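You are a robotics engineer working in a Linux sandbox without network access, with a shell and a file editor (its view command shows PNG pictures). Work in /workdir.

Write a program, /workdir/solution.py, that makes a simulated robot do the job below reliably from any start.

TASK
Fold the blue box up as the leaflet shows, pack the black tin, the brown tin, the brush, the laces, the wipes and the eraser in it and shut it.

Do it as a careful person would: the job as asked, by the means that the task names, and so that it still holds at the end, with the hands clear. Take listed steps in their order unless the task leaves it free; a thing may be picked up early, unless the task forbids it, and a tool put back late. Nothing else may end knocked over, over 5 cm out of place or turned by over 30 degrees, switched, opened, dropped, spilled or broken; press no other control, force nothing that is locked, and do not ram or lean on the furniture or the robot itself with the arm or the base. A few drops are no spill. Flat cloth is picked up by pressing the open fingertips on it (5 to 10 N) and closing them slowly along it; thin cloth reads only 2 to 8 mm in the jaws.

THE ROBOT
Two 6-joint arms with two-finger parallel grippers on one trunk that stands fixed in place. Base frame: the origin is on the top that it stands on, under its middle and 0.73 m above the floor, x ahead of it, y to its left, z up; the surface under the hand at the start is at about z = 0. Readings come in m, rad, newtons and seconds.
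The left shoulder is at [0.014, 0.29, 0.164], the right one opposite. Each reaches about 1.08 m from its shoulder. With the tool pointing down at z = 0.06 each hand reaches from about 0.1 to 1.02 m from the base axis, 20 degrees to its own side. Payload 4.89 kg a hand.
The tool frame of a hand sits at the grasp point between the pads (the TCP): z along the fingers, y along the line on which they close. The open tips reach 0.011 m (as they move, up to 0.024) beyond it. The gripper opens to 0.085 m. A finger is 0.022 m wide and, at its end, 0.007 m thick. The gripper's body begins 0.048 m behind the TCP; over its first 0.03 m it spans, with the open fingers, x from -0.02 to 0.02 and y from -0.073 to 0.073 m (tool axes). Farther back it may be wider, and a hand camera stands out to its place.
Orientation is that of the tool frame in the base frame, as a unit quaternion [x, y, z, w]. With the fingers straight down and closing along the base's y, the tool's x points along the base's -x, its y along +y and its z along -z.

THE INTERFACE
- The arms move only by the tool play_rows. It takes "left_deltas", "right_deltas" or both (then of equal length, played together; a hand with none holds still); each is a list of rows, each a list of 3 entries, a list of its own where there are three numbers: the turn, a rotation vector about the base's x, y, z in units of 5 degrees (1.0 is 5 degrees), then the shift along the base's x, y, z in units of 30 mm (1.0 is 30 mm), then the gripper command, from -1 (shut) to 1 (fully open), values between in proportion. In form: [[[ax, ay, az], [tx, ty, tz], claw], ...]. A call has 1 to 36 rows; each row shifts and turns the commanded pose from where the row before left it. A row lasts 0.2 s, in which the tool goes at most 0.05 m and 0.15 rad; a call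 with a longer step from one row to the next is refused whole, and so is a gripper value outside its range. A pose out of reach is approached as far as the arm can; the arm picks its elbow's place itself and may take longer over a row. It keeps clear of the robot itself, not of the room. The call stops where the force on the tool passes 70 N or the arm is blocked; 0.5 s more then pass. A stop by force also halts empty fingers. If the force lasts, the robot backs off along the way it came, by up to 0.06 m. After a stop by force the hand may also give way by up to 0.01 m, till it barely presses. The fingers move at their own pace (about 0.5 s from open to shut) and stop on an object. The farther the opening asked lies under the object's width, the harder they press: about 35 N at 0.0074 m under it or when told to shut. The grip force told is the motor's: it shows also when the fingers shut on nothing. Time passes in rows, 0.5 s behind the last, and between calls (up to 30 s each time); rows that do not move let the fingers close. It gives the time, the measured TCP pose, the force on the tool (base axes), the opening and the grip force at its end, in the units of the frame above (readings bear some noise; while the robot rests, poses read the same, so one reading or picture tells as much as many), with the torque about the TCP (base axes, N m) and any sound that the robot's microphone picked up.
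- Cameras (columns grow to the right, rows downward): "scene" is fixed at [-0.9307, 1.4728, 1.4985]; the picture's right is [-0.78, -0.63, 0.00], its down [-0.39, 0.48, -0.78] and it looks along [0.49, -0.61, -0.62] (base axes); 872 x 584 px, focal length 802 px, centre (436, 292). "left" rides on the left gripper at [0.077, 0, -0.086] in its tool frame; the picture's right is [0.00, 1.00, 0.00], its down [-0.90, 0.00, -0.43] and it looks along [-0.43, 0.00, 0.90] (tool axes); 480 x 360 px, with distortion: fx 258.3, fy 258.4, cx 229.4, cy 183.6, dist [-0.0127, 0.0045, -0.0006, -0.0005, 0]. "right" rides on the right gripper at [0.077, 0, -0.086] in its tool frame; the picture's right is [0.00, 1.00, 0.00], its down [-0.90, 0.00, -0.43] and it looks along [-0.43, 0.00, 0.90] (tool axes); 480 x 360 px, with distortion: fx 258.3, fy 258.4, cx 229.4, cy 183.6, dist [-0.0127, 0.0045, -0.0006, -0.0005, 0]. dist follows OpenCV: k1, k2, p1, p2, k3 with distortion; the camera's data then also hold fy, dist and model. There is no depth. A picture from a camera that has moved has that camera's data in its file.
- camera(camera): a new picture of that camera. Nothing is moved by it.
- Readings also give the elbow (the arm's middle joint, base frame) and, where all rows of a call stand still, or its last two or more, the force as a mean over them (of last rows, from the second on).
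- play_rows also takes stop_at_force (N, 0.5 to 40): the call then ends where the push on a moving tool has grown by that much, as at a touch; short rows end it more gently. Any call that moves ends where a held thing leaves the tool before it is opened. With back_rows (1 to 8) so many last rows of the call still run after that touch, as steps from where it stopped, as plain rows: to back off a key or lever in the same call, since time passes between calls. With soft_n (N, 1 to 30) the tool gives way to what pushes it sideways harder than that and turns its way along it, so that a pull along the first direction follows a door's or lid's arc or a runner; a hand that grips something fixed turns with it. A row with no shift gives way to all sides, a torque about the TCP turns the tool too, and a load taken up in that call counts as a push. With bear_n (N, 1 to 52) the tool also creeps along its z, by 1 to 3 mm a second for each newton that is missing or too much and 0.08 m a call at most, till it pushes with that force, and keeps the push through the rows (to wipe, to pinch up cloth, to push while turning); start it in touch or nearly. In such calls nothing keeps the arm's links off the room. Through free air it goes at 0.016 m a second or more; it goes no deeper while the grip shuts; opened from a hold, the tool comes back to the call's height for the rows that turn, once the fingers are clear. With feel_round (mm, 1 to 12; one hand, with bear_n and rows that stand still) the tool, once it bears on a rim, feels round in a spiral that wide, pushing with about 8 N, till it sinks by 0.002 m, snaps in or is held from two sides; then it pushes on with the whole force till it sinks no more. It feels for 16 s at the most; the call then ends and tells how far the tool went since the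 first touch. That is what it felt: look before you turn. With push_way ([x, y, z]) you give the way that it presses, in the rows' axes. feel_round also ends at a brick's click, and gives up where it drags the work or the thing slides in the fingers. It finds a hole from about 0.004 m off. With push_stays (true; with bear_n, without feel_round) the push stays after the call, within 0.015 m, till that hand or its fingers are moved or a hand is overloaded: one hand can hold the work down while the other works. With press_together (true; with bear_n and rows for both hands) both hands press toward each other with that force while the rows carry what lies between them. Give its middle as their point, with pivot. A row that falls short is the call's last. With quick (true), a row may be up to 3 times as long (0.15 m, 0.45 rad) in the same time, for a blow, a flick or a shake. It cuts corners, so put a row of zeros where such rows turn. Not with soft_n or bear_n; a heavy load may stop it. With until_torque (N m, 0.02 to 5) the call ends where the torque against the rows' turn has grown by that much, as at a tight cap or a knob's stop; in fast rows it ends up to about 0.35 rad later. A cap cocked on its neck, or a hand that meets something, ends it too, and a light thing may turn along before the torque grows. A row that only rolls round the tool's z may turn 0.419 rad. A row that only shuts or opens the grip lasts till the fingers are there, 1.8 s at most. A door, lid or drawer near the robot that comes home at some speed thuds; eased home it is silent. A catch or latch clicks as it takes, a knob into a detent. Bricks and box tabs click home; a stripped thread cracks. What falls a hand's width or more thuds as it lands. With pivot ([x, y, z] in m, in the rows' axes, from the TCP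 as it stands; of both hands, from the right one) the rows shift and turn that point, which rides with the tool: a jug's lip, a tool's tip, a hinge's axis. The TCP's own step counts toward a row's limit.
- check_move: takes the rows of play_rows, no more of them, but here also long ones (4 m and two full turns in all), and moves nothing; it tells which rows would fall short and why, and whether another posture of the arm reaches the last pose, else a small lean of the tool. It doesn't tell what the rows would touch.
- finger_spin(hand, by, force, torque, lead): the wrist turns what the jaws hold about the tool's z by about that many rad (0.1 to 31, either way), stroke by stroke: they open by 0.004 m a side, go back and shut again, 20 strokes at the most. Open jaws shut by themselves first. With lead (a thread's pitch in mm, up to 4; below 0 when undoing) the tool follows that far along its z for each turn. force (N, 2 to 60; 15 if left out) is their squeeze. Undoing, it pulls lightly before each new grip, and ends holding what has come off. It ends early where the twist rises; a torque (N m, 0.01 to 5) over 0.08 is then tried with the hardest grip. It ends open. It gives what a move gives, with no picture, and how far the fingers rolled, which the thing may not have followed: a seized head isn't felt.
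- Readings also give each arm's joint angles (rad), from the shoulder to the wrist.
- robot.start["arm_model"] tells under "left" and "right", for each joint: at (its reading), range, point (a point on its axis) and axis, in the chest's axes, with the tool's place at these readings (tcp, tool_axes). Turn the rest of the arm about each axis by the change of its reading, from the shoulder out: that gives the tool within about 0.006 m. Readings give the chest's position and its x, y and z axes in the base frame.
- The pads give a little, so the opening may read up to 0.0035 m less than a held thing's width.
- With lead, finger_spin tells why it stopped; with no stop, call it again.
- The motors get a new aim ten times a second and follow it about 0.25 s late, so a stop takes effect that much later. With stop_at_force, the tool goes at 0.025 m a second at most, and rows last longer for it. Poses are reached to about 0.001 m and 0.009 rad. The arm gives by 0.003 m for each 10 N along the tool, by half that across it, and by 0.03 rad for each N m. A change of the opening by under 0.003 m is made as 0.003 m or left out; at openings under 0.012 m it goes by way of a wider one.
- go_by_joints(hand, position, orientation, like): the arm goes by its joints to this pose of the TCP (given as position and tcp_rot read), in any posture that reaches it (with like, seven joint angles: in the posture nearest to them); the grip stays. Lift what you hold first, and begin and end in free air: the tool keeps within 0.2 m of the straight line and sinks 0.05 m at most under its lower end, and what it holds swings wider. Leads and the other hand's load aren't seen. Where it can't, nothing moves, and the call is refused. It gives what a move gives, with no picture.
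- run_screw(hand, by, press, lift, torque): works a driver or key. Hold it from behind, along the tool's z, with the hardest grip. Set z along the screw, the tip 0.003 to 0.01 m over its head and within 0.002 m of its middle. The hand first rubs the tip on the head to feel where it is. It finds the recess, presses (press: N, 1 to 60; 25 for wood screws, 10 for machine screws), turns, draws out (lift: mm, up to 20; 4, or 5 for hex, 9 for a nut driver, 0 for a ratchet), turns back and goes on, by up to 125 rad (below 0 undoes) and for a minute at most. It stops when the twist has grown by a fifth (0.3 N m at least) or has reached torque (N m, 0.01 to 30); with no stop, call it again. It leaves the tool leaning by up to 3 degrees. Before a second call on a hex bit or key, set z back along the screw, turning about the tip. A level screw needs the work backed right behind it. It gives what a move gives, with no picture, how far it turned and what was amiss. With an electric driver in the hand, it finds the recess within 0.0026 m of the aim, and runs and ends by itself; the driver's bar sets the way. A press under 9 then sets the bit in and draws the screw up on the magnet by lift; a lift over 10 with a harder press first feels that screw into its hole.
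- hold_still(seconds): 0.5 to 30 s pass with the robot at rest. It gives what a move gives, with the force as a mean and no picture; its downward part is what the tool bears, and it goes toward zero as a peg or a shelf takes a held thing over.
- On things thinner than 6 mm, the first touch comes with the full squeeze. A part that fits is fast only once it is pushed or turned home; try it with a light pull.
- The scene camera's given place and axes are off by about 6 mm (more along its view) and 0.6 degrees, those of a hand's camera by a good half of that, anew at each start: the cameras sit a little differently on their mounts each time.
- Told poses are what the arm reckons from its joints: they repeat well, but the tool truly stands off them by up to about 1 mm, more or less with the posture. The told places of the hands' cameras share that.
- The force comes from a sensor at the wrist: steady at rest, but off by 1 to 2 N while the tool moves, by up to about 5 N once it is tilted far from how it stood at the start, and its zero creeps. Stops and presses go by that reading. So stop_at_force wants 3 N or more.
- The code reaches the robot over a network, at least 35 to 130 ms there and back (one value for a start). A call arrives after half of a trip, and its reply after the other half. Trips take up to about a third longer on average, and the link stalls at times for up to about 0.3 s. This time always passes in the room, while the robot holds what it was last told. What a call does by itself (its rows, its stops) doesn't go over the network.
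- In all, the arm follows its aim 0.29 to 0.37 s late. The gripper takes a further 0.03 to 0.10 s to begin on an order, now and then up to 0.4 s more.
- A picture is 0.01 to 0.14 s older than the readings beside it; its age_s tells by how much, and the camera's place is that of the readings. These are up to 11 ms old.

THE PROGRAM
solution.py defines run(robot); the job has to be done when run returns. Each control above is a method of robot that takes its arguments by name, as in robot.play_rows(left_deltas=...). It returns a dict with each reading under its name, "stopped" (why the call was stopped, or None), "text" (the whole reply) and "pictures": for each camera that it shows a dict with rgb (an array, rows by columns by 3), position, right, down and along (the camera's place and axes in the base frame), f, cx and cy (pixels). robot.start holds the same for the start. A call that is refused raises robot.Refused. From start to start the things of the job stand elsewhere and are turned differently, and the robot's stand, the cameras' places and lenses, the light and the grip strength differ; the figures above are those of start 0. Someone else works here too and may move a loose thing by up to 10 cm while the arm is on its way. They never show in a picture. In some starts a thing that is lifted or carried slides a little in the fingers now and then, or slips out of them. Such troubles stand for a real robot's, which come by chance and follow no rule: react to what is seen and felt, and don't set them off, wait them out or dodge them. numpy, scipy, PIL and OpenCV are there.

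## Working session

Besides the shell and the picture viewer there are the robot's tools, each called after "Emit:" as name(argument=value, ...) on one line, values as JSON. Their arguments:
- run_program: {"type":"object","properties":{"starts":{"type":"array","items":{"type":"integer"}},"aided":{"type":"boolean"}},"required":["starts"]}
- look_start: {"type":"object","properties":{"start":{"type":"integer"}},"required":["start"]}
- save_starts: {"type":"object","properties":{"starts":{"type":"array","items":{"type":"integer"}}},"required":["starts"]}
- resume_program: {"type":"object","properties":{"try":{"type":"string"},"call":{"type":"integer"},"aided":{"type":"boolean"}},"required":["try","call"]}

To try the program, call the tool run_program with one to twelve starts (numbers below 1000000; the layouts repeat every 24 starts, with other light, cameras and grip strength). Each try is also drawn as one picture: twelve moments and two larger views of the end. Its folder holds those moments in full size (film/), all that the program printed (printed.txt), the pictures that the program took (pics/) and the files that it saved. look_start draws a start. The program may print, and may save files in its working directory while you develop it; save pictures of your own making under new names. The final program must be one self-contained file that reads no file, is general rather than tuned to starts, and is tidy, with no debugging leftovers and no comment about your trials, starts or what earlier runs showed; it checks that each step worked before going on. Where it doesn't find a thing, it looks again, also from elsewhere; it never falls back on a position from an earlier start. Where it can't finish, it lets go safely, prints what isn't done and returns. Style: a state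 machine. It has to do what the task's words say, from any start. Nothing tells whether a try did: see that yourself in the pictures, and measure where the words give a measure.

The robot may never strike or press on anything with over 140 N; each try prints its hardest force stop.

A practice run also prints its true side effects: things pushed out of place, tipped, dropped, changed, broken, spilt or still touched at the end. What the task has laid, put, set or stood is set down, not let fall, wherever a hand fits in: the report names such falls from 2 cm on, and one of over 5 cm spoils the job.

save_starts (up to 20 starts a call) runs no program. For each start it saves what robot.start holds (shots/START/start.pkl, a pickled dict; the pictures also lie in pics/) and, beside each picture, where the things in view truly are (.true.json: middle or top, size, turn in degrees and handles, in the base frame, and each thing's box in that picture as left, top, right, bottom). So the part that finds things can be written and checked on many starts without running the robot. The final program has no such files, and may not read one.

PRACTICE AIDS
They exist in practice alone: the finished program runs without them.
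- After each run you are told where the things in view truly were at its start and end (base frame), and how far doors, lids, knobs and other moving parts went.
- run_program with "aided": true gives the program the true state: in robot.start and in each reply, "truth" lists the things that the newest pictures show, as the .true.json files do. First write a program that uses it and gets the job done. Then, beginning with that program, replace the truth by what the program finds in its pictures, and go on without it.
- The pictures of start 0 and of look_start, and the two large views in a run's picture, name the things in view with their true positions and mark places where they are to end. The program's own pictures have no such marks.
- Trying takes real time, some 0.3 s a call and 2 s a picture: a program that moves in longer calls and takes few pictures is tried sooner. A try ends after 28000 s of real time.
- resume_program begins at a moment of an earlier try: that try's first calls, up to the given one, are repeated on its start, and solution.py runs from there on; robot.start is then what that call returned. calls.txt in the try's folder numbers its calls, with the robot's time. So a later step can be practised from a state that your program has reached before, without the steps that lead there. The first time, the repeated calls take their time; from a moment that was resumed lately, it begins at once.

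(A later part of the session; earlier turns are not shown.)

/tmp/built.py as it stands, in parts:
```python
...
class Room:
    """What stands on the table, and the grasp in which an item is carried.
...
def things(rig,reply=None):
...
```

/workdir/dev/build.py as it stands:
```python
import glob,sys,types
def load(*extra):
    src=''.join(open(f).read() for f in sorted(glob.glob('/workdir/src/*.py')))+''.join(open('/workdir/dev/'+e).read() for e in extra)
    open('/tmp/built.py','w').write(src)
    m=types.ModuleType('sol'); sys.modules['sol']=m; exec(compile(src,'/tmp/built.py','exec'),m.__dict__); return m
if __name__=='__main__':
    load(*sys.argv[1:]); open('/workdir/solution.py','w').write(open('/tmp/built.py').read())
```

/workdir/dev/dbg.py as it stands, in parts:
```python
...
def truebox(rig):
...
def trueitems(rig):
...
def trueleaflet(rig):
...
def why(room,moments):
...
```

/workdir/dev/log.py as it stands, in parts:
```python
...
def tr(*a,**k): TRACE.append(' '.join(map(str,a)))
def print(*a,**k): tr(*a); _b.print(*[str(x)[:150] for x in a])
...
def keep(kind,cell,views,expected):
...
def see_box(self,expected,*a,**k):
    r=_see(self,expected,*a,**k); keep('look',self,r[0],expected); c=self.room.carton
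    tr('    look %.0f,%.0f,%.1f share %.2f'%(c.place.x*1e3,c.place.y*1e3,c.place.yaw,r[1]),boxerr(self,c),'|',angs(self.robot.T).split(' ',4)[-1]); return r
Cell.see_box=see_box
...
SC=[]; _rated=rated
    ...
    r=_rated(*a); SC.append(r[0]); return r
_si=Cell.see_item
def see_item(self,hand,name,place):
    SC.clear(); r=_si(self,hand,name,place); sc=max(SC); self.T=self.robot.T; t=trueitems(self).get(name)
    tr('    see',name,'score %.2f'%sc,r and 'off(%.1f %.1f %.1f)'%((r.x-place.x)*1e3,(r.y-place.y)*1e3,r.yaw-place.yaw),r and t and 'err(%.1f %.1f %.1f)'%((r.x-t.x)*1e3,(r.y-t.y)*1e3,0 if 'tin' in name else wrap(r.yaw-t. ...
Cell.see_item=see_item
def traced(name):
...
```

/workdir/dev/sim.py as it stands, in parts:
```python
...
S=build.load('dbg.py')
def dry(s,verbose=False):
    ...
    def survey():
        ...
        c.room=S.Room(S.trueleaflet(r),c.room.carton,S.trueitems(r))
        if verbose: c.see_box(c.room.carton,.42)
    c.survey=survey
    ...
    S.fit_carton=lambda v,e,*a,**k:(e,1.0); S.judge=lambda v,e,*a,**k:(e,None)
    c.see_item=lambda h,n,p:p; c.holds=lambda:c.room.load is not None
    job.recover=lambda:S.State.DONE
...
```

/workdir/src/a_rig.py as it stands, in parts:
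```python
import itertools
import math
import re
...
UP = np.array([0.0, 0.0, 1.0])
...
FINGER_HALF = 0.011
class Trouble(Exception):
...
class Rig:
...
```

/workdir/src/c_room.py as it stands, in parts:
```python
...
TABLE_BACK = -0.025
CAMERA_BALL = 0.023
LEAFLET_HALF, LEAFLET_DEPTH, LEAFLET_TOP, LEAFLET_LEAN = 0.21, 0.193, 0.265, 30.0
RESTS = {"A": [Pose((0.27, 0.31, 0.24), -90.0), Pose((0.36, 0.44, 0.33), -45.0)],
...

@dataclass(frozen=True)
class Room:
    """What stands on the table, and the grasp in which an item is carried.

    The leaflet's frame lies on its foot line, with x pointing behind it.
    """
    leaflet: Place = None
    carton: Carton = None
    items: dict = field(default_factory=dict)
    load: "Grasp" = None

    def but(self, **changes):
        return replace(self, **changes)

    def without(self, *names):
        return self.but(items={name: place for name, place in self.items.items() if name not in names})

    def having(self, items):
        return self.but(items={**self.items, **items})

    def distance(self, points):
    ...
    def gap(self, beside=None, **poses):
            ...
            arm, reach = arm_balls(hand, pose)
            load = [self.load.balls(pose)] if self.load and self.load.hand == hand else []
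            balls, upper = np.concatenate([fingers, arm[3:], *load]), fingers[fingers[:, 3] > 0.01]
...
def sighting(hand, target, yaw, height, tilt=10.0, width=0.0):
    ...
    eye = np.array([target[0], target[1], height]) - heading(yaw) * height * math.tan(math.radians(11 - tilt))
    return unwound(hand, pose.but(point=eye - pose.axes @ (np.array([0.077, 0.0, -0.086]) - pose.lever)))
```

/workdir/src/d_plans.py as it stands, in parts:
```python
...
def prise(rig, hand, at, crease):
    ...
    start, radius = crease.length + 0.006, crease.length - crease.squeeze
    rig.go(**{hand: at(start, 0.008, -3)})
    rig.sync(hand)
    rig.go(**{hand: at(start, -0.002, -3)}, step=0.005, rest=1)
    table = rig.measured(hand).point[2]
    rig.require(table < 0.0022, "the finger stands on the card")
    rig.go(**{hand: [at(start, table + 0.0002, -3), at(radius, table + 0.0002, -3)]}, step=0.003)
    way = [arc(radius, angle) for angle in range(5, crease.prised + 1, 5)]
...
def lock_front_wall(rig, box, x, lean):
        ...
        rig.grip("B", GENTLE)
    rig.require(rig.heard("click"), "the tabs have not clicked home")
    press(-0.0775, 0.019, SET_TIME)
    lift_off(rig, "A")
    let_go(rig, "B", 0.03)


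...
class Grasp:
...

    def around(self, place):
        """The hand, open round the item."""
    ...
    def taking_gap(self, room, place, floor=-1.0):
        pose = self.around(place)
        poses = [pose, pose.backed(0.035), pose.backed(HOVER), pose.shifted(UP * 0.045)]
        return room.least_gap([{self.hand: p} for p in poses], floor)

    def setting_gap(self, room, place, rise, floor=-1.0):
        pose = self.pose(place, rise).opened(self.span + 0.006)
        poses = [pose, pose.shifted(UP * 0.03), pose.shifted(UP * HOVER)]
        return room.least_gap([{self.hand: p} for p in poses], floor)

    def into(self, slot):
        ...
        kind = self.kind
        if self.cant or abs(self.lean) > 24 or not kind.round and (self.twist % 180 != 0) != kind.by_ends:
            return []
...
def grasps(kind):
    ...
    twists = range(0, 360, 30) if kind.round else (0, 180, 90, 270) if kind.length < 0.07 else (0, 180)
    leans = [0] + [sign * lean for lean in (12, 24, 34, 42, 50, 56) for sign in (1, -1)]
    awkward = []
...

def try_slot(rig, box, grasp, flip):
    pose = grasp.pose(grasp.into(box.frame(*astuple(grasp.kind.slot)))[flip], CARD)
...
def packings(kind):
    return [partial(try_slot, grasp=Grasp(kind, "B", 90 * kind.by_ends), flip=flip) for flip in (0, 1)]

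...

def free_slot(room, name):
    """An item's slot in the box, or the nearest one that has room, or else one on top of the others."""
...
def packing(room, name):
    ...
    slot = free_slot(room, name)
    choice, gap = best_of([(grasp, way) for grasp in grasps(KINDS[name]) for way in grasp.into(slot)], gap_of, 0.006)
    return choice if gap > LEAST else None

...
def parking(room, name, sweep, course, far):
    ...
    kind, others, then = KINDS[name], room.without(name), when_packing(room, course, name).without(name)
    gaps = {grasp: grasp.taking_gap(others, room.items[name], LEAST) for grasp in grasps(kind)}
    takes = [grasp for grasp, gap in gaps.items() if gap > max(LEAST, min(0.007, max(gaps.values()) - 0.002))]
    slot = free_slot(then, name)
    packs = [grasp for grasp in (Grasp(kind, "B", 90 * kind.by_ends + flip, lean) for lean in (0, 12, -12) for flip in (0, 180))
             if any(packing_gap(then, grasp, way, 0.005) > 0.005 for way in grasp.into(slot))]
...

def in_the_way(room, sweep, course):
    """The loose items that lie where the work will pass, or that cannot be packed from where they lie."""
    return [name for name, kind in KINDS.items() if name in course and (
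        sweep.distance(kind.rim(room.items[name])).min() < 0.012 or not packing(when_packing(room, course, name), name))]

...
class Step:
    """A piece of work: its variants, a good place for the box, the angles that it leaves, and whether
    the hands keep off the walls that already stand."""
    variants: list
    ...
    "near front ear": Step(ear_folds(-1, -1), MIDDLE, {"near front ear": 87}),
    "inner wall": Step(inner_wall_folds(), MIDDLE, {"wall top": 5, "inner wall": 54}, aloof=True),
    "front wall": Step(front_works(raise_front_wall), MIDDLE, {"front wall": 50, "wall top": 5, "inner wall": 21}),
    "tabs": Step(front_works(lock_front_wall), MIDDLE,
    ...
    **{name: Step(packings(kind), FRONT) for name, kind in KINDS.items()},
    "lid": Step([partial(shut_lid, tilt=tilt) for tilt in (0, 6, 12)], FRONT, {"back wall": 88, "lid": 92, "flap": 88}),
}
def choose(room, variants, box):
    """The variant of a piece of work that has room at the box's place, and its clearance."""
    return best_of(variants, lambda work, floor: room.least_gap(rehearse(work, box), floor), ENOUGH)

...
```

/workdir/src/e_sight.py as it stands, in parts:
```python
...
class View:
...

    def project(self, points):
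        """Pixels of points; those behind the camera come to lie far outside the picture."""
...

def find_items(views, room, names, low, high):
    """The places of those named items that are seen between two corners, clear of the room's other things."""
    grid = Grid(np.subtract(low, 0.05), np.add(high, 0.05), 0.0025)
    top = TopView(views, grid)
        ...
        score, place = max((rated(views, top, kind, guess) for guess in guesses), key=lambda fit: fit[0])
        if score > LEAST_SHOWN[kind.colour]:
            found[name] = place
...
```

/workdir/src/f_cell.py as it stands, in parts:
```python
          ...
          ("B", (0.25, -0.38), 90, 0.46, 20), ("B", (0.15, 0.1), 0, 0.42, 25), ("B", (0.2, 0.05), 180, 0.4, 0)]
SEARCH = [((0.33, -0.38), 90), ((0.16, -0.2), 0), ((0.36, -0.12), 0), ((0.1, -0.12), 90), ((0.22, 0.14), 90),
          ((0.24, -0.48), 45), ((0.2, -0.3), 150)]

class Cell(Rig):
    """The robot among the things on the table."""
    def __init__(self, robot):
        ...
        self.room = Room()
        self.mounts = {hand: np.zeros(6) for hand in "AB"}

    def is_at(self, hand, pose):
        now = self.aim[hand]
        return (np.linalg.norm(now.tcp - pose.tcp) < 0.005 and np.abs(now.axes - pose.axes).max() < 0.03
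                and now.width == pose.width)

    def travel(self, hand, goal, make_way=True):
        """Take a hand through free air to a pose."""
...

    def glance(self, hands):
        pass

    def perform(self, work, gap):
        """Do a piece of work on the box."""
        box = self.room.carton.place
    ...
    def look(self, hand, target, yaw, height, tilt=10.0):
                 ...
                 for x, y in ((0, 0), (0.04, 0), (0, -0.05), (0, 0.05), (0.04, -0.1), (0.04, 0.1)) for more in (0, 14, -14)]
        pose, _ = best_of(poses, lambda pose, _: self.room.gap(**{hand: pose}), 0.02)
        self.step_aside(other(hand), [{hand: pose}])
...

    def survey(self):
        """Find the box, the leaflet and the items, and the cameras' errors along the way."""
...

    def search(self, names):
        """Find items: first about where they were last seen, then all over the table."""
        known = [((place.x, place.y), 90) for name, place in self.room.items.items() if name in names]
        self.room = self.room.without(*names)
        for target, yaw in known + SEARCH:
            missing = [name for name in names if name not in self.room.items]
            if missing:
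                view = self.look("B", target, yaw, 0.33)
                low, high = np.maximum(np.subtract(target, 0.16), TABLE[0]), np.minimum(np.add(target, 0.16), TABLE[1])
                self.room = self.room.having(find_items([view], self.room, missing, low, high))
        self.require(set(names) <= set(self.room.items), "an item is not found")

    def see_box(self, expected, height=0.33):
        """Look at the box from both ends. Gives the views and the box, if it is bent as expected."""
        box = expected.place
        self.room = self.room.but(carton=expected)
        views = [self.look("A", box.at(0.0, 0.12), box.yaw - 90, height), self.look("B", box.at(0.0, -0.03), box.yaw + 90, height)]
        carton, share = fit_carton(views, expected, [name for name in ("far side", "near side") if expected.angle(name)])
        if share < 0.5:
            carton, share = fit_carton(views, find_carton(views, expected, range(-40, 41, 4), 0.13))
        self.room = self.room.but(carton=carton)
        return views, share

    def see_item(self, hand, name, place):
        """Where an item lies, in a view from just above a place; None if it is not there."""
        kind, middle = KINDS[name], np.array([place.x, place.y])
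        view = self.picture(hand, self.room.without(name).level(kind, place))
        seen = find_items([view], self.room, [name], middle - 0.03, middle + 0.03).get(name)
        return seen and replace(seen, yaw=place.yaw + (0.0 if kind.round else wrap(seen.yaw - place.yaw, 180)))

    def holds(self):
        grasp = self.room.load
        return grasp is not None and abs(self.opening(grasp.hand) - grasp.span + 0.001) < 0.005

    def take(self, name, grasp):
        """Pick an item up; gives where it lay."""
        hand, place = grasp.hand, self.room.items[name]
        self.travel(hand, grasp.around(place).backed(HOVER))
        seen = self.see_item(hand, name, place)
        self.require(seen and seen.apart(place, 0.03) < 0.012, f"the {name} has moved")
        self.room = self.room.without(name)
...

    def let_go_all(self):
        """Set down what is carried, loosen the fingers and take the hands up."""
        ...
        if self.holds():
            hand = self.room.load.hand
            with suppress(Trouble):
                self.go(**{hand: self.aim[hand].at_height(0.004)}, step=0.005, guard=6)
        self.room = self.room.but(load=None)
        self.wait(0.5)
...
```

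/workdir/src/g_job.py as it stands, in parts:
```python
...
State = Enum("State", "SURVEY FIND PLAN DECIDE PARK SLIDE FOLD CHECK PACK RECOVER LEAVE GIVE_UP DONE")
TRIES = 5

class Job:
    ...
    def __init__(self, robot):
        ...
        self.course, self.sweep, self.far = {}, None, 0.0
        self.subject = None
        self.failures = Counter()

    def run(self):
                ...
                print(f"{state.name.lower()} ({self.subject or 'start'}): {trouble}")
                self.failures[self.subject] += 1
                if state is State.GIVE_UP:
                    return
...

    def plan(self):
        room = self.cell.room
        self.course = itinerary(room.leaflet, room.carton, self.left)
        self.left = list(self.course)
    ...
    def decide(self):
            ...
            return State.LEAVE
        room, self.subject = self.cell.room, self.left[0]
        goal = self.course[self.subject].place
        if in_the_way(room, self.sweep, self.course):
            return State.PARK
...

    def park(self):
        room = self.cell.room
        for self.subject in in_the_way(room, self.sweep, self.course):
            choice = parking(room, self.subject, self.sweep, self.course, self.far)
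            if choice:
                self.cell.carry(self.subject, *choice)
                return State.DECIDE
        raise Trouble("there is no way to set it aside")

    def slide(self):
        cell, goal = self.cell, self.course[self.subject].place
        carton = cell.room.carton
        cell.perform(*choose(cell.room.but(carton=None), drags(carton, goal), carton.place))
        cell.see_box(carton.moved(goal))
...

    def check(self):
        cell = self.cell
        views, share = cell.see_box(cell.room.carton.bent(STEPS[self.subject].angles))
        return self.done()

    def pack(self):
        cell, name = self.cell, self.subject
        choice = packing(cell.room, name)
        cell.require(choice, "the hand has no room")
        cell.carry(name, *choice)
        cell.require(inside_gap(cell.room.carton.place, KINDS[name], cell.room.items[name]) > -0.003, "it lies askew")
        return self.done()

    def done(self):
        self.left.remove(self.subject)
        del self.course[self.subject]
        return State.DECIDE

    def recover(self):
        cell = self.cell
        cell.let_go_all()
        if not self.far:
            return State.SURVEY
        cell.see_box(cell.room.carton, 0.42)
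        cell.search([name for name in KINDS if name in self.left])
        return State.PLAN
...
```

```bash
cd /workdir && python - <<'EOF'
def sub(p,*pairs):
    s=open(p).read()
    for a,b in pairs:
        assert s.count(a)==1,(p,a,s.count(a)); s=s.replace(a,b)
    open(p,'w').write(s)
def between(p,a,b):
    s=open(p).read(); i=s.index(a); return s[i:s.index(b,i)]

sub('src/a_rig.py',("import itertools\n","import copy\nimport itertools\n"))
sub('src/c_room.py',
('''    """What stands on the table, and the grasp in which an item is carried.
''','''    """What stands on the table, the grasp in which an item is carried, and how often the task in hand has failed.
'''),
('''    load: "Grasp" = None

''','''    load: "Grasp" = None
    retry: int = 0

    def varied(self, choices):
        """Choices in their order, or, where that has failed twice, in another one."""
        order = np.random.default_rng(self.retry).permutation(len(choices))
        return choices if self.retry < 2 else [choices[index] for index in order]

'''),
("CAMERA_BALL = 0.023\n","CAMERA, CAMERA_BALL = np.array([0.077, 0.0, -0.086]), 0.023\n"),
("(np.array([0.077, 0.0, -0.086]) - pose.lever)))\n","""(CAMERA - pose.lever)))


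def sight_gap(hand, pose, target):
    \"\"\"How far the line from a hand's camera to a target stays off the robot.\"\"\"
    line = np.linspace(pose.tcp + pose.axes @ CAMERA, (target[0], target[1], 0.02), 16)
    return min(robot_distance(line).min(), ball_gap(np.c_[line, np.full(16, 0.017)], arm_balls(hand, pose)[0][:16]))
"""))

P='src/d_plans.py'
sub(P,
('''    rig.go(**{hand: at(start, 0.008, -3)})
    rig.sync(hand)
    rig.go(**{hand: at(start, -0.002, -3)}, step=0.005, rest=1)
''','''    rig.go(**{hand: at(start, 0.007, -3)})
    rig.sync(hand)
    rig.go(**{hand: at(start, -0.0015, -3)}, step=0.002, rest=1)
'''),
("[at(start, table + 0.0002, -3), at(radius, table + 0.0002, -3)]}, step=0.003)","[at(start, table + 0.0006, -3), at(radius, table + 0.0006, -3)]}, step=0.003)"),
('''    rig.require(rig.heard("click"), "the tabs have not clicked home")
    press(-0.0775, 0.019, SET_TIME)
    lift_off(rig, "A")
''','''    press(-0.0775, 0.019, SET_TIME)
    lift_off(rig, "A")
    rig.require(rig.heard("click"), "the tabs have not clicked home")
'''),
(between(P,'@dataclass(frozen=True)\nclass Grasp','    def around'),'''@dataclass(frozen=True)
class Grasp:
    """A way for hand B to hold an item: turned against it, and leaning about the closing axis."""
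    kind: Kind
    twist: float
    lean: float = 0.0
    play: float = 0.024

    @property
    def span(self):
        return self.kind.width if self.kind.round or self.twist % 180 == 0 else self.kind.length

    def pose(self, place, rise=0.0):
        """The hand, shut on the item."""
        ahead, aside = arc(1.0, self.lean)
        z = max(self.kind.height - 0.004 - 0.008 * ahead, 0.003 + FINGER_HALF * abs(aside)) + rise
        way = place.way(self.twist)
        return unwound("B", Pose(place.at(0, 0, z) - 0.008 * aside * way, place.yaw + self.twist, way * self.lean, self.span))

'''),
('''        poses = [pose, pose.backed(0.035), pose.backed(HOVER), pose.shifted(UP * 0.045)]
        return room.least_gap([{self.hand: p} for p in poses], floor)''','''        poses = [pose, pose.backed(0.035), pose.backed(HOVER), pose.shifted(UP * 0.045)]
        return room.least_gap([{"B": p} for p in poses], floor)'''),
('''pose.shifted(UP * HOVER)]
        return room.least_gap([{self.hand: p} for p in poses], floor)''','''pose.shifted(UP * HOVER)]
        return room.least_gap([{"B": p} for p in poses], floor)'''),
("if self.cant or abs(self.lean) > 24","if abs(self.lean) > 24"),
(between(P,"    leans = [0] + [sign * lean","def try_slot"),'''    leans = [0] + [sign * lean for lean in (12, 24, 34, 42) for sign in (1, -1)]
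    return [Grasp(kind, twist, lean, play) for lean in leans for play in (0.024, 0.014) for twist in twists]


'''),
('Grasp(kind, "B", 90 * kind.by_ends), flip','Grasp(kind, 90 * kind.by_ends), flip'),
('Grasp(kind, "B", 90 * kind.by_ends + flip, lean)','Grasp(kind, 90 * kind.by_ends + flip, lean)'),
("    choice, gap = best_of([(grasp, way) for grasp in grasps(KINDS[name]) for way in grasp.into(slot)], gap_of, 0.006)\n",
 "    choices = [(grasp, way) for grasp in grasps(KINDS[name]) for way in grasp.into(slot)]\n    choice, gap = best_of(room.varied(choices), gap_of, 0.006)\n"),
("LEAST) for grasp in grasps(kind)}","LEAST) for grasp in room.varied(grasps(kind))}"),
("    return best_of(variants, lambda work","    return best_of(room.varied(variants), lambda work"),
('def in_the_way(','''def nudge(rig, _, start, stroke):
    """Push an item along the table with the shut fingers."""
    rig.approach(B=start.backed(0.05))
    rig.go(B=start, step=0.01, guard=8)
    rig.go(B=start.shifted(stroke), step=0.008, guard=15)
    rig.go(B=[start.shifted(0.9 * stroke), start.shifted(0.9 * stroke).backed(0.06)], step=0.02)


def nudging(room, name, far):
    """A push that takes an item to where the hand can grasp it, and that spot; None where there is none."""
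    kind, place, others = KINDS[name], room.items[name], room.without(name)

    def lying_gap(spot):
        rim = kind.rim(spot)
        card = np.linalg.norm(rim[:, None, :2] - room.carton.rim()[:, :2], axis=2).min()
        return min(others.distance(rim).min(), robot_distance(rim).min(), card, far - spot.x, spot.x - TABLE_BACK)

    for length, angle in itertools.product((0.04, 0.07, 0.1, 0.13, 0.16), range(0, 360, 30 if kind.round else 90)):
        way = place.way(angle)
        spot = place.frame(*arc(length, angle))
        if (min(lying_gap(place.toward(spot, part)) for part in np.linspace(0.2, 1, 5)) < min(ENOUGH, lying_gap(place))
                or not any(grasp.taking_gap(others, spot, ENOUGH) > ENOUGH for grasp in grasps(kind))):
            continue
        half = (kind.width if angle % 180 else kind.length) / 2
        leans = [heading(toward) * lean for lean in (15, 30, 42) for toward in range(0, 360, 30)]
        starts = [unwound("B", Pose(place.at(0, 0, 0.012) - (half + back) * way, place.yaw + angle + twist, lean))
                  for lean in leans for back in (0.02, 0.03) for twist in (0, 180, 90, 270)]

        def gap_of(start, floor):
            gap = room.least_gap([{"B": start}, {"B": start.backed(0.02)}], floor) + 0.003
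            work = partial(nudge, start=start, stroke=(length + 0.008) * way)
            return gap if gap <= floor else min(gap, others.least_gap(rehearse(work, None), floor))

        start, gap = best_of(room.varied(starts), gap_of, 0.008)
        if gap > 0.005:
            return partial(nudge, start=start, stroke=(length + 0.008) * way), spot
    return None


def in_the_way('''),
('''    """A piece of work: its variants, a good place for the box, the angles that it leaves, and whether
    the hands keep off the walls that already stand."""''','''    """A piece of work: its variants, a good place for the box, the angles that it leaves (first that
    which shows that it worked), and whether the hands keep off the walls that already stand."""'''),
('{"wall top": 5, "inner wall": 54}','{"inner wall": 56, "wall top": 2}'),
('{"front wall": 50, "wall top": 5, "inner wall": 21}','{"front wall": 50, "wall top": 2, "inner wall": 25}'),
('{"back wall": 88, "lid": 92, "flap": 88}','{"lid": 92, "back wall": 88, "flap": 88}'),
)
sub('src/c_room.py',('load = [self.load.balls(pose)] if self.load and self.load.hand == hand else []','load = [self.load.balls(pose)] if self.load and hand == "B" else []'))

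P='src/e_sight.py'
sub(P,
('''    def project(self, points):''','''    def past(self, carton):
        """The same view, without what the box's walls hide of things on the table."""
        view = copy.copy(self)
        view.clear = self.clear.copy()
        for name in PANELS:
            corners = carton.corners(name)
            if corners[:, 2].max() > 0.03:
                pixels = self.project(np.maximum(corners, (-1.0, -1.0, 0.03)))
                cv2.fillPoly(view.clear, [np.int32(np.round(pixels))], 0.0)
        return view

    def project(self, points):'''),
('''def find_items(views, room, names, low, high):
    """The places of those named items that are seen between two corners, clear of the room's other things."""
''','''def find_items(views, room, names, low, high, strictness=1.0):
    """The places of those named items that are seen between two corners, clear of the room's other things."""
    views = [view.past(room.carton) for view in views]
'''),
("if score > LEAST_SHOWN[kind.colour]:","if score > strictness * LEAST_SHOWN[kind.colour]:"))

P='src/f_cell.py'
sub(P,
(between(P,'SEARCH = [','class Cell'),'''SEARCH = [("B", (0.33, -0.38), 90, 0.33), ("B", (0.16, -0.2), 0, 0.33), ("B", (0.36, -0.12), 0, 0.33),
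          ("B", (0.03, -0.2), 90, 0.33), ("B", (0.24, -0.48), 45, 0.33)]


'''),
('''        self.mounts = {hand: np.zeros(6) for hand in "AB"}
''','''        self.mounts = {hand: np.zeros(6) for hand in "AB"}
        self.doubted = False

    def doubt(self, condition, complaint):
        """Complain of what a glance shows, unless a closer look has just been taken on its account."""
        self.doubted = not condition and not self.doubted
        self.require(not self.doubted, complaint)
'''),
('''    def glance(self, hands):
        pass
''','''    def glance(self, hands):
        expected = self.room.carton
        carton, share = fit_carton([self.picture(hand) for hand in hands], expected)
        self.doubt(share > 0.35 and carton.place.apart(expected.place) < 0.011, "the box seems to have moved")
'''),
("best_of(poses, lambda pose, _: self.room.gap(**{hand: pose}), 0.02)","best_of(poses, lambda pose, _: min(self.room.gap(**{hand: pose}), sight_gap(hand, pose, target)), 0.02)"),
(between(P,'    def search(','    def let_go_all'),'''    def search(self, names):
        """Find items: where they were last seen, or else in views of the whole table."""
        known = {name: place for name, place in self.room.items.items() if name in names}
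        self.room, views, retry = self.room.without(*names), [], self.room.retry
        for name, place in known.items():
            views.append(self.look("B", (place.x, place.y), 90 - 40 * (retry % 3), 0.27))
            seen = self.find_near(views[-1], name, place)
            self.room = self.room.having({name: seen} if seen else {})
        missing = [name for name in names if name not in self.room.items]
        if missing:
            above = ("B", self.room.carton.place.at(0, 0), 90, 0.33)
            views += [self.look(hand, target, yaw - 30 * (retry % 3), *rest) for hand, target, yaw, *rest in SURVEY + SEARCH + [above]]
            self.room = self.room.having(find_items(views, self.room, missing, *TABLE, 1 - 0.08 * retry))
        self.require(set(names) <= set(self.room.items), "an item is not found")

    def see_box(self, expected, panel="floor", height=0.33):
        """Look at the box from both ends, with a panel well in view, and note where it lies. Gives the views."""
        box, hinge = expected.place, PANELS[panel].hinge[1]
        self.note_box(expected)
        views = [self.look("A", box.at(0.0, max(0.12, hinge - 0.04)), box.yaw - 90, height),
                 self.look("B", box.at(0.0, min(-0.03, hinge + 0.02)), box.yaw + 90, height)]
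        carton, share = fit_carton(views, expected, [name for name in ("far side", "near side") if expected.angle(name) > 60])
        if share < 0.5:
            carton = max((carton, share), fit_carton(views, find_carton(views, expected, range(-60, 61, 4), 0.13)),
                         key=lambda fit: fit[1])[0]
        self.note_box(carton)
        return views

    def note_box(self, carton):
        """Note the box's place; what lies in it has gone along."""
        old, new = self.room.carton.place, carton.place
        inside = {name: new.frame(*old.local(place.at(0, 0))[:2], place.yaw - old.yaw)
                  for name, place in self.room.items.items() if is_packed(self.room, name)}
        self.room = self.room.but(carton=carton).having(inside)

    def find_near(self, view, name, place):
        """Where an item lies that is expected at a place; None if it is not there."""
        middle = np.array([place.x, place.y])
        seen = find_items([view], self.room, [name], middle - 0.03, middle + 0.03, 0.7).get(name)
        return seen and replace(seen, yaw=place.yaw + (0.0 if KINDS[name].round else wrap(seen.yaw - place.yaw, 180)))

    def see_item(self, name, place):
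        """Look for an item from where hand B hovers over it."""
        return self.find_near(self.picture("B", self.room.without(name).level(KINDS[name], place)), name, place)

    def holds(self):
        grasp = self.room.load
        return grasp is not None and abs(self.opening("B") - grasp.span + 0.001) < 0.005

    def take(self, name, grasp):
        """Pick an item up; gives where it lay."""
        place = self.room.items[name]
        self.travel("B", grasp.around(place).backed(HOVER))
        seen = self.see_item(name, place)
        stayed = bool(seen) and seen.apart(place, 0.03) < 0.012
        self.doubt(stayed, f"the {name} seems to have moved")
        place = seen if stayed else place
        around = grasp.around(place).shifted(UP * self.room.without(name).level(grasp.kind, place))
        self.require(self.allows("B", [around]), f"the {name} is out of reach")
        self.go(B=around.backed(0.03))
        self.sync("B")
        self.go(B=around, step=0.005, guard=8)
        self.grip("B", grasp.span - 0.012)
        self.room = self.room.but(load=grasp)
        self.require(self.holds(), f"the {name} is not in the fingers")
        self.room = self.room.without(name)
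        self.go(B=self.aim["B"].shifted(UP * 0.04), step=0.02, carrying=True)
        return place

    def put(self, name, place):
        """Set the carried item down, and see where it lies."""
        grasp = self.room.load
        level = self.room.level(grasp.kind, place)
        down = grasp.pose(place, level).opened(self.aim["B"].width)
        self.travel("B", down.shifted(UP * (0.07 if level else 0.04)))
        self.require(self.holds(), f"the {name} has slipped out")
        try:
            self.go(B=down, step=0.005, guard=6, carrying=True)
        except Bump:
            self.require(self.measured("B").point[2] - down.point[2] < 0.008, f"something lies under the {name}")
        self.grip("B", grasp.span + 0.005)
        self.room = self.room.but(load=None).having({name: place})
        self.go(B=self.aim["B"].shifted(UP * HOVER), step=0.02, rest=1)
        seen = self.see_item(name, place)
        self.require(seen, f"the {name} is not seen where it was set down")
        self.room = self.room.having({name: seen})

    def carry(self, name, grasp, goal):
        """Take an item to a place; if it cannot be set down there, it goes back."""
        start = self.room.items[name]
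        self.step_aside("A", [{"B": grasp.pose(start.toward(goal, part), HOVER)} for part in np.linspace(0, 1, 5)])
        start = self.take(name, grasp)
        try:
            self.put(name, goal)
        except Trouble:
            if self.holds():
                self.go(B=self.aim["B"].at_height(ABOVE), carrying=True)
                self.put(name, start)
            raise

'''),
('''            hand = self.room.load.hand
            with suppress(Trouble):
                self.go(**{hand: self.aim[hand].at_height(0.004)}, step=0.005, guard=6)
''','''            with suppress(Trouble):
                self.go(B=self.aim["B"].at_height(0.004), step=0.005, guard=6)
'''))
sub('src/d_plans.py',('def free_slot(','''def is_packed(room, name):
    return room.carton.angle("wall top") > 60 and inside_gap(room.carton.place, KINDS[name], room.items[name]) > -0.003


def free_slot('''),
('''    return [name for name, kind in KINDS.items() if name in course and (
''','''    return [name for name, kind in KINDS.items() if name in course and not is_packed(room, name) and (
'''))

P='src/g_job.py'
sub(P,("TRIES = 5","TRIES = 6"),
('''        self.subject = None
        self.failures = Counter()
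''','''        self.subject, self.failed = None, None
        self.failures, self.shifts = Counter(), Counter()
'''),
('''                self.failures[self.subject] += 1
''','''                self.failed = state
                self.failures[self.subject] += 1
                self.turn_to(self.subject)
'''),
('''    def survey(self):''','''    def turn_to(self, subject):
        self.subject = subject
        self.cell.room = self.cell.room.but(retry=self.failures[subject])

    def survey(self):'''),
('''        room, self.subject = self.cell.room, self.left[0]
        goal = self.course[self.subject].place
''','''        self.turn_to(self.left[0])
        room, goal = self.cell.room, self.course[self.subject].place
'''),
(between(P,'    def park(','    def slide('),'''    def park(self):
        """Set an item aside, or push one that cannot be grasped to where it can."""
        cell, names = self.cell, in_the_way(self.cell.room, self.sweep, self.course)
        for pushing, name in itertools.product((False, True), names):
            self.turn_to(name)
            choice = nudging(cell.room, name, self.far) if pushing else parking(cell.room, name, self.sweep, self.course, self.far)
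            if choice and self.shifts[name] < 2 * TRIES:
                self.shifts[name] += 1
                (cell.push if pushing else cell.carry)(name, *choice)
                return State.DECIDE
        raise Trouble("there is no way to set it aside")

'''),
(between(P,'    def check(','    def done('),'''    def check(self):
        self.cell.require(self.is_folded(), "the fold has not stayed")
        return self.done()

    def is_folded(self):
        """Look whether the fold in hand stands, and note how the box is bent."""
        cell, angles = self.cell, STEPS[self.subject].angles
        before, panel = cell.room.carton, next(iter(angles))
        views = cell.see_box(before.bent(angles), panel)
        seen = panel_angle(views, cell.room.carton, panel)
        if seen > angles[panel] - 11 - 2 * cell.room.retry:
            return True
        cell.note_box(fit_carton(views, before.moved(cell.room.carton.place).bent({panel: max(seen, 0.0)}))[0])
        return False

    def pack(self):
        cell, name = self.cell, self.subject
        if not is_packed(cell.room, name):
            choice = packing(cell.room, name)
            cell.require(choice, "the hand has no room")
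            cell.carry(name, *choice)
        cell.require(is_packed(cell.room, name), "it lies askew")
        return self.done()

'''),
('''        cell.see_box(cell.room.carton, 0.42)
        cell.search''','''        if self.failed is State.FOLD and self.is_folded():
            self.done()
        cell.see_box(cell.room.carton, height=0.4)
        cell.search'''),
('''    def plan(self):
        room = self.cell.room
''','''    def plan(self):
        room = self.cell.room
'''))
sub('src/f_cell.py',('''    def let_go_all(''','''    def push(self, name, work, spot):
        """Push an item to about a spot, and see where it has gone."""
        self.perform(work, ENOUGH)
        self.room = self.room.having({name: spot})
        self.search([name])

    def let_go_all('''))

# dev
sub('dev/log.py',
("""    tr('    look %.0f,%.0f,%.1f share %.2f'%(c.place.x*1e3,c.place.y*1e3,c.place.yaw,r[1])""","""    tr('    look %.0f,%.0f,%.1f share %.2f'%(c.place.x*1e3,c.place.y*1e3,c.place.yaw,FIT[-1][1])"""),
("keep('look',self,r[0],expected)","keep('look',self,r,expected)"),
(between('dev/log.py','def glance(','SC=[]'),'''FIT=[]; _fit=fit_carton
def fit_carton(views,*a,**k):
    r=_fit(views,*a,**k); FIT[:]=[(*r,views)]; return r
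_gl=Cell.glance
def glance(self,hands):
    try: _gl(self,hands)
    finally:
        keep('glance',self,FIT[-1][2],self.room.carton); tr('    glance apart %.1f share %.2f'%(FIT[-1][0].place.apart(self.room.carton.place)*1e3,FIT[-1][1]))
Cell.glance=glance
_pa=panel_angle
def panel_angle(v,c,n):
    r=_pa(v,c,n); tr('    angle',n,r); return r
_fi=find_items
def find_items(views,room,names,*a):
    SC.clear(); r=_fi(views,room,names,*a)
    if len(views)>1 and JOB.far: keep('search',JOB.cell,views,room.carton); tr('    wide',names,np.round(SC,2),{n:np.round(astuple(p),3) for n,p in r.items()})
    return r
'''),
("_si=Cell.see_item\ndef see_item(self,hand,name,place):\n    SC.clear(); r=_si(self,hand,name,place); sc=max(SC);","_si=Cell.find_near\ndef find_near(self,view,name,place):\n    SC.clear(); r=_si(self,view,name,place); sc=max(SC); r or keep('miss '+name,self,[view],self.room.carton);"),
("Cell.see_item=see_item","Cell.find_near=find_near"))
sub('dev/sim.py',("c.see_item=lambda h,n,p:p;","c.find_near=lambda v,n,p:p; S.panel_angle=lambda v,k,n:k.angle(n);"),("c.see_box(c.room.carton,.42)","c.see_box(c.room.carton,height=.4)"))
EOF
time python dev/sim.py "[6,15,18]"
```

```text
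park (brush): there is no way to set it aside
6 left ['far side'] calls 52 rows 451 14s
park (brush): there is no way to set it aside
15 left ['inner wall'] calls 54 rows 500 14s
The box is folded, packed and shut.
18 left [] calls 381 rows 3162 14s
real	0m42.120s
user	0m42.150s
sys	0m0.072s
```

```bash
cd /workdir && cat > /tmp/t12.py <<'EOF'
import sys,time,pickle,itertools; sys.path.insert(0,'/workdir/dev')
import build,data,numpy as np,cv2
S=build.load('dbg.py')
for s in (6,15,18):
    r=data.R(data.survey(s)[1]); T=S.trueitems(r); l=S.trueleaflet(r); name='brush'
    room=S.Room(l,S.Carton(S.truebox(r)),{n:p for n,p in T.items() if n=='brush'}); kind=S.KINDS[name]; place=T[name]; others=room.without(name)
    print(s,{n:np.round(S.astuple(p),3).tolist() for n,p in T.items()})
    for length,angle in itertools.product((0.04,0.07,0.1,0.13,0.16,.2),range(0,360,90)):
        spot=place.frame(*S.arc(length,angle)); way=place.way(angle)
        g=max(G.taking_gap(others,spot) for G in S.grasps(kind)); ly=min(S.robot_distance(kind.rim(place.toward(spot,p))).min() for p in np.linspace(0,1,6))
        if g<.004 or ly<0: continue
        half=(kind.width if angle%180 else kind.length)/2
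        leans=[S.heading(t)*le for le in (15,30,42,52) for t in range(0,360,30)]
        starts=[S.unwound("B",S.Pose(place.at(0,0,0.012)-(half+back)*way,place.yaw+angle+tw,le)) for le in leans for back in (0.02,0.03,.04) for tw in (0,180,90,270)]
        def gap_of(start,floor):
            gap=room.least_gap([{"B":start},{"B":start.backed(0.02)}],floor)+0.003
            return gap if gap<=floor else min(gap,others.least_gap(S.rehearse(S.partial(S.nudge,start=start,stroke=(length+.008)*way),None),floor))
        st,gp=S.best_of(starts,gap_of,.008)
        print('  ',length,angle,'grasp %.3f lying %.3f push %.4f'%(g,ly,gp),np.round(st.lean),round(S.wrap(st.yaw-place.yaw-angle)),S.why(others,S.rehearse(S.partial(S.nudge,start=st,stroke=(length+.008)*way),None)),S.why(room,[{'B':st}]))
EOF
python /tmp/t12.py
```

```text
6 {'black tin': [0.035, -0.136, 0.0], 'brown tin': [0.24, -0.32, 0.0], 'brush': [0.126, -0.299, -20.0], 'laces': [0.365, -0.105, -35.0], 'wipes': [0.175, -0.162, 19.0], 'eraser': [0.269, -0.21, 75.0]}
   0.07 0 grasp 0.016 lying 0.045 push 0.0100 [15. 26.  0.] 0 (0.0189, 'B', 'guard', 1, 5) (0.007, 'B', 'room11', 0, 1)
   0.07 90 grasp 0.016 lying 0.045 push 0.0046 [15. 26.  0.] 180 (0.0055, 'B', 'guard', 1, 5) (0.0016, 'B', 'room6', 0, 1)
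   0.1 0 grasp 0.040 lying 0.045 push 0.0100 [15. 26.  0.] 0 (0.0189, 'B', 'guard', 1, 5) (0.007, 'B', 'room11', 0, 1)
   0.1 90 grasp 0.040 lying 0.045 push 0.0046 [15. 26.  0.] 180 (0.0055, 'B', 'guard', 1, 5) (0.0016, 'B', 'room6', 0, 1)
   0.13 0 grasp 0.044 lying 0.045 push 0.0100 [15. 26.  0.] 0 (0.0189, 'B', 'guard', 1, 5) (0.007, 'B', 'room11', 0, 1)
   0.13 90 grasp 0.048 lying 0.045 push 0.0046 [15. 26.  0.] 180 (0.0055, 'B', 'guard', 1, 5) (0.0016, 'B', 'room6', 0, 1)
   0.16 0 grasp 0.048 lying 0.045 push 0.0100 [15. 26.  0.] 0 (0.0189, 'B', 'guard', 1, 5) (0.007, 'B', 'room11', 0, 1)
   0.16 90 grasp 0.051 lying 0.045 push 0.0046 [15. 26.  0.] 180 (0.0055, 'B', 'guard', 1, 5) (0.0016, 'B', 'room6', 0, 1)
   0.2 0 grasp 0.051 lying 0.045 push 0.0100 [15. 26.  0.] 0 (0.0189, 'B', 'guard', 1, 5) (0.007, 'B', 'room11', 0, 1)
   0.2 90 grasp 0.053 lying 0.045 push 0.0046 [15. 26.  0.] 180 (0.0055, 'B', 'guard', 1, 5) (0.0016, 'B', 'room6', 0, 1)
15 {'black tin': [0.289, -0.062, 0.0], 'brown tin': [0.125, -0.227, 0.0], 'brush': [0.026, -0.238, -39.0], 'laces': [0.059, -0.136, 82.0], 'wipes': [0.241, -0.169, 53.0], 'eraser': [0.111, -0.022, 37.0]}
   0.04 90 grasp 0.010 lying 0.068 push 0.0093 [15. 26.  0.] -180 (0.0093, 'B', 'guard', 1, 5) (0.0088, 'B', 'room7', 0, 1)
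   0.07 90 grasp 0.026 lying 0.068 push 0.0087 [15. 26.  0.] -180 (0.0087, 'B', 'reach', 2, 5) (0.0088, 'B', 'room7', 0, 1)
   0.1 90 grasp 0.044 lying 0.068 push 0.0088 [21. 36.  0.] 0 (0.0088, 'B', 'guard', 1, 5) (0.0088, 'B', 'guard', 0, 1)
   0.13 90 grasp 0.040 lying 0.068 push 0.0086 [ 0. 30.  0.] 0 (0.0086, 'B', 'robot38', 4, 5) (0.0106, 'B', 'room12', 0, 1)
   0.16 90 grasp 0.050 lying 0.068 push 0.0135 [ 0. 30.  0.] 0 (0.0146, 'B', 'robot37', 4, 5) (0.0106, 'B', 'room12', 0, 1)
   0.2 90 grasp 0.051 lying 0.068 push 0.0088 [21. 36.  0.] 0 (0.0088, 'B', 'guard', 1, 5) (0.0088, 'B', 'guard', 0, 1)
18 {'black tin': [0.408, -0.196, 0.0], 'brown tin': [0.071, -0.149, 0.0], 'brush': [0.068, -0.26, -14.0], 'laces': [0.225, -0.412, -24.0], 'wipes': [0.196, -0.212, 10.0], 'eraser': [0.348, -0.369, 58.0]}
   0.07 90 grasp 0.006 lying 0.066 push 0.0116 [ 0. 30.  0.] -180 (0.0141, 'B', 'guard', 1, 5) (0.0088, 'B', 'room7', 0, 1)
   0.1 0 grasp 0.007 lying 0.066 push 0.0094 [15. 26.  0.] 0 (0.0331, 'B', 'guard', 1, 5) (0.0064, 'B', 'room11', 0, 1)
   0.1 90 grasp 0.033 lying 0.066 push 0.0104 [ 0. 30.  0.] 90 (0.0121, 'B', 'guard', 1, 5) (0.0074, 'B', 'room5', 0, 1)
   0.13 0 grasp 0.034 lying 0.066 push 0.0094 [15. 26.  0.] 0 (0.0331, 'B', 'guard', 1, 5) (0.0064, 'B', 'room11', 0, 1)
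   0.13 90 grasp 0.048 lying 0.066 push 0.0104 [ 0. 30.  0.] 90 (0.0121, 'B', 'guard', 1, 5) (0.0074, 'B', 'room5', 0, 1)
   0.16 0 grasp 0.044 lying 0.066 push 0.0094 [15. 26.  0.] 0 (0.0331, 'B', 'guard', 1, 5) (0.0064, 'B', 'room11', 0, 1)
   0.16 90 grasp 0.051 lying 0.054 push 0.0104 [ 0. 30.  0.] 90 (0.0121, 'B', 'guard', 1, 5) (0.0074, 'B', 'room5', 0, 1)
   0.2 0 grasp 0.048 lying 0.066 push 0.0101 [ 8. 13.  0.] 0 (0.0104, 'B', 'guard', 0, 5) (0.0071, 'B', 'room11', 0, 1)
   0.2 90 grasp 0.048 lying 0.036 push 0.0101 [21. 36.  0.] -180 (0.0101, 'B', 'guard', 1, 5) (0.0101, 'B', 'guard', 0, 1)
```

```bash
cd /workdir && cat > dev/ed.py <<'EOF'
def sub(p,*pairs):
    s=open(p).read()
    for a,b in pairs:
        assert s.count(a)==1,(p,a,s.count(a)); s=s.replace(a,b)
    open(p,'w').write(s)
def between(p,a,b):
    s=open(p).read(); i=s.index(a); return s[i:s.index(b,i)]
EOF
python - <<'EOF'
import sys; sys.path.insert(0,'dev')
from ed import *
P='src/g_job.py'
sub(P,(between(P,'    def park(','    def slide('),'''    def park(self):
        """Set an item aside. One that cannot be grasped is pushed to where it can, or its neighbours make room."""
        cell, names = self.cell, in_the_way(self.cell.room, self.sweep, self.course)
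        carrying = partial(parking, sweep=self.sweep, course=self.course), cell.carry
        for (plan, act), candidates in ((carrying, names), ((nudging, cell.push), names), (carrying, neighbours(cell.room, names))):
            for name in candidates:
                self.turn_to(name)
                choice = self.shifts[name] < 2 * TRIES and plan(cell.room, name, far=self.far)
                if choice:
                    self.shifts[name] += 1
                    act(name, *choice)
                    return State.DECIDE
        self.turn_to(names[0])
        raise Trouble("there is no way to set it aside")

'''))
sub('src/d_plans.py',('def in_the_way(','''def neighbours(room, names):
    """The other loose items that lie close to the named ones, the closest first."""
    apart = {name: min(place.apart(room.items[n], 0.0) for n in names)
             for name, place in room.items.items() if name not in names and not is_packed(room, name)}
    return sorted((name for name in apart if apart[name] < 0.16), key=apart.get)


def in_the_way('''))
EOF
time (python dev/sim.py "[6,15,19,2,10,20,1,21,8,17,7,12]" & python dev/sim.py "[0,3,4,5,9,11,13,14,16,22,23]"; wait) | grep -v "The box is"
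```

```text
6 left [] calls 421 rows 3445 32s
0 left [] calls 408 rows 3369 44s
15 left [] calls 426 rows 3580 28s
3 left [] calls 407 rows 3396 28s
19 left [] calls 437 rows 3794 28s
4 left [] calls 407 rows 3433 25s
5 left [] calls 400 rows 3394 20s
2 left [] calls 420 rows 3519 34s
9 left [] calls 398 rows 3319 33s
10 left [] calls 421 rows 3626 32s
11 left [] calls 388 rows 3224 21s
20 left [] calls 429 rows 3567 35s
13 left [] calls 406 rows 3453 32s
1 left [] calls 368 rows 3060 17s
21 left [] calls 393 rows 3382 22s
14 left [] calls 401 rows 3396 28s
8 left [] calls 417 rows 3504 31s
17 left [] calls 398 rows 3282 20s
16 left [] calls 400 rows 3319 48s
22 left [] calls 388 rows 3189 25s
7 left [] calls 399 rows 3331 38s
23 left [] calls 401 rows 3388 31s
12 left [] calls 398 rows 3384 25s
real	5m40.532s
user	11m12.024s
sys	0m0.279s
```

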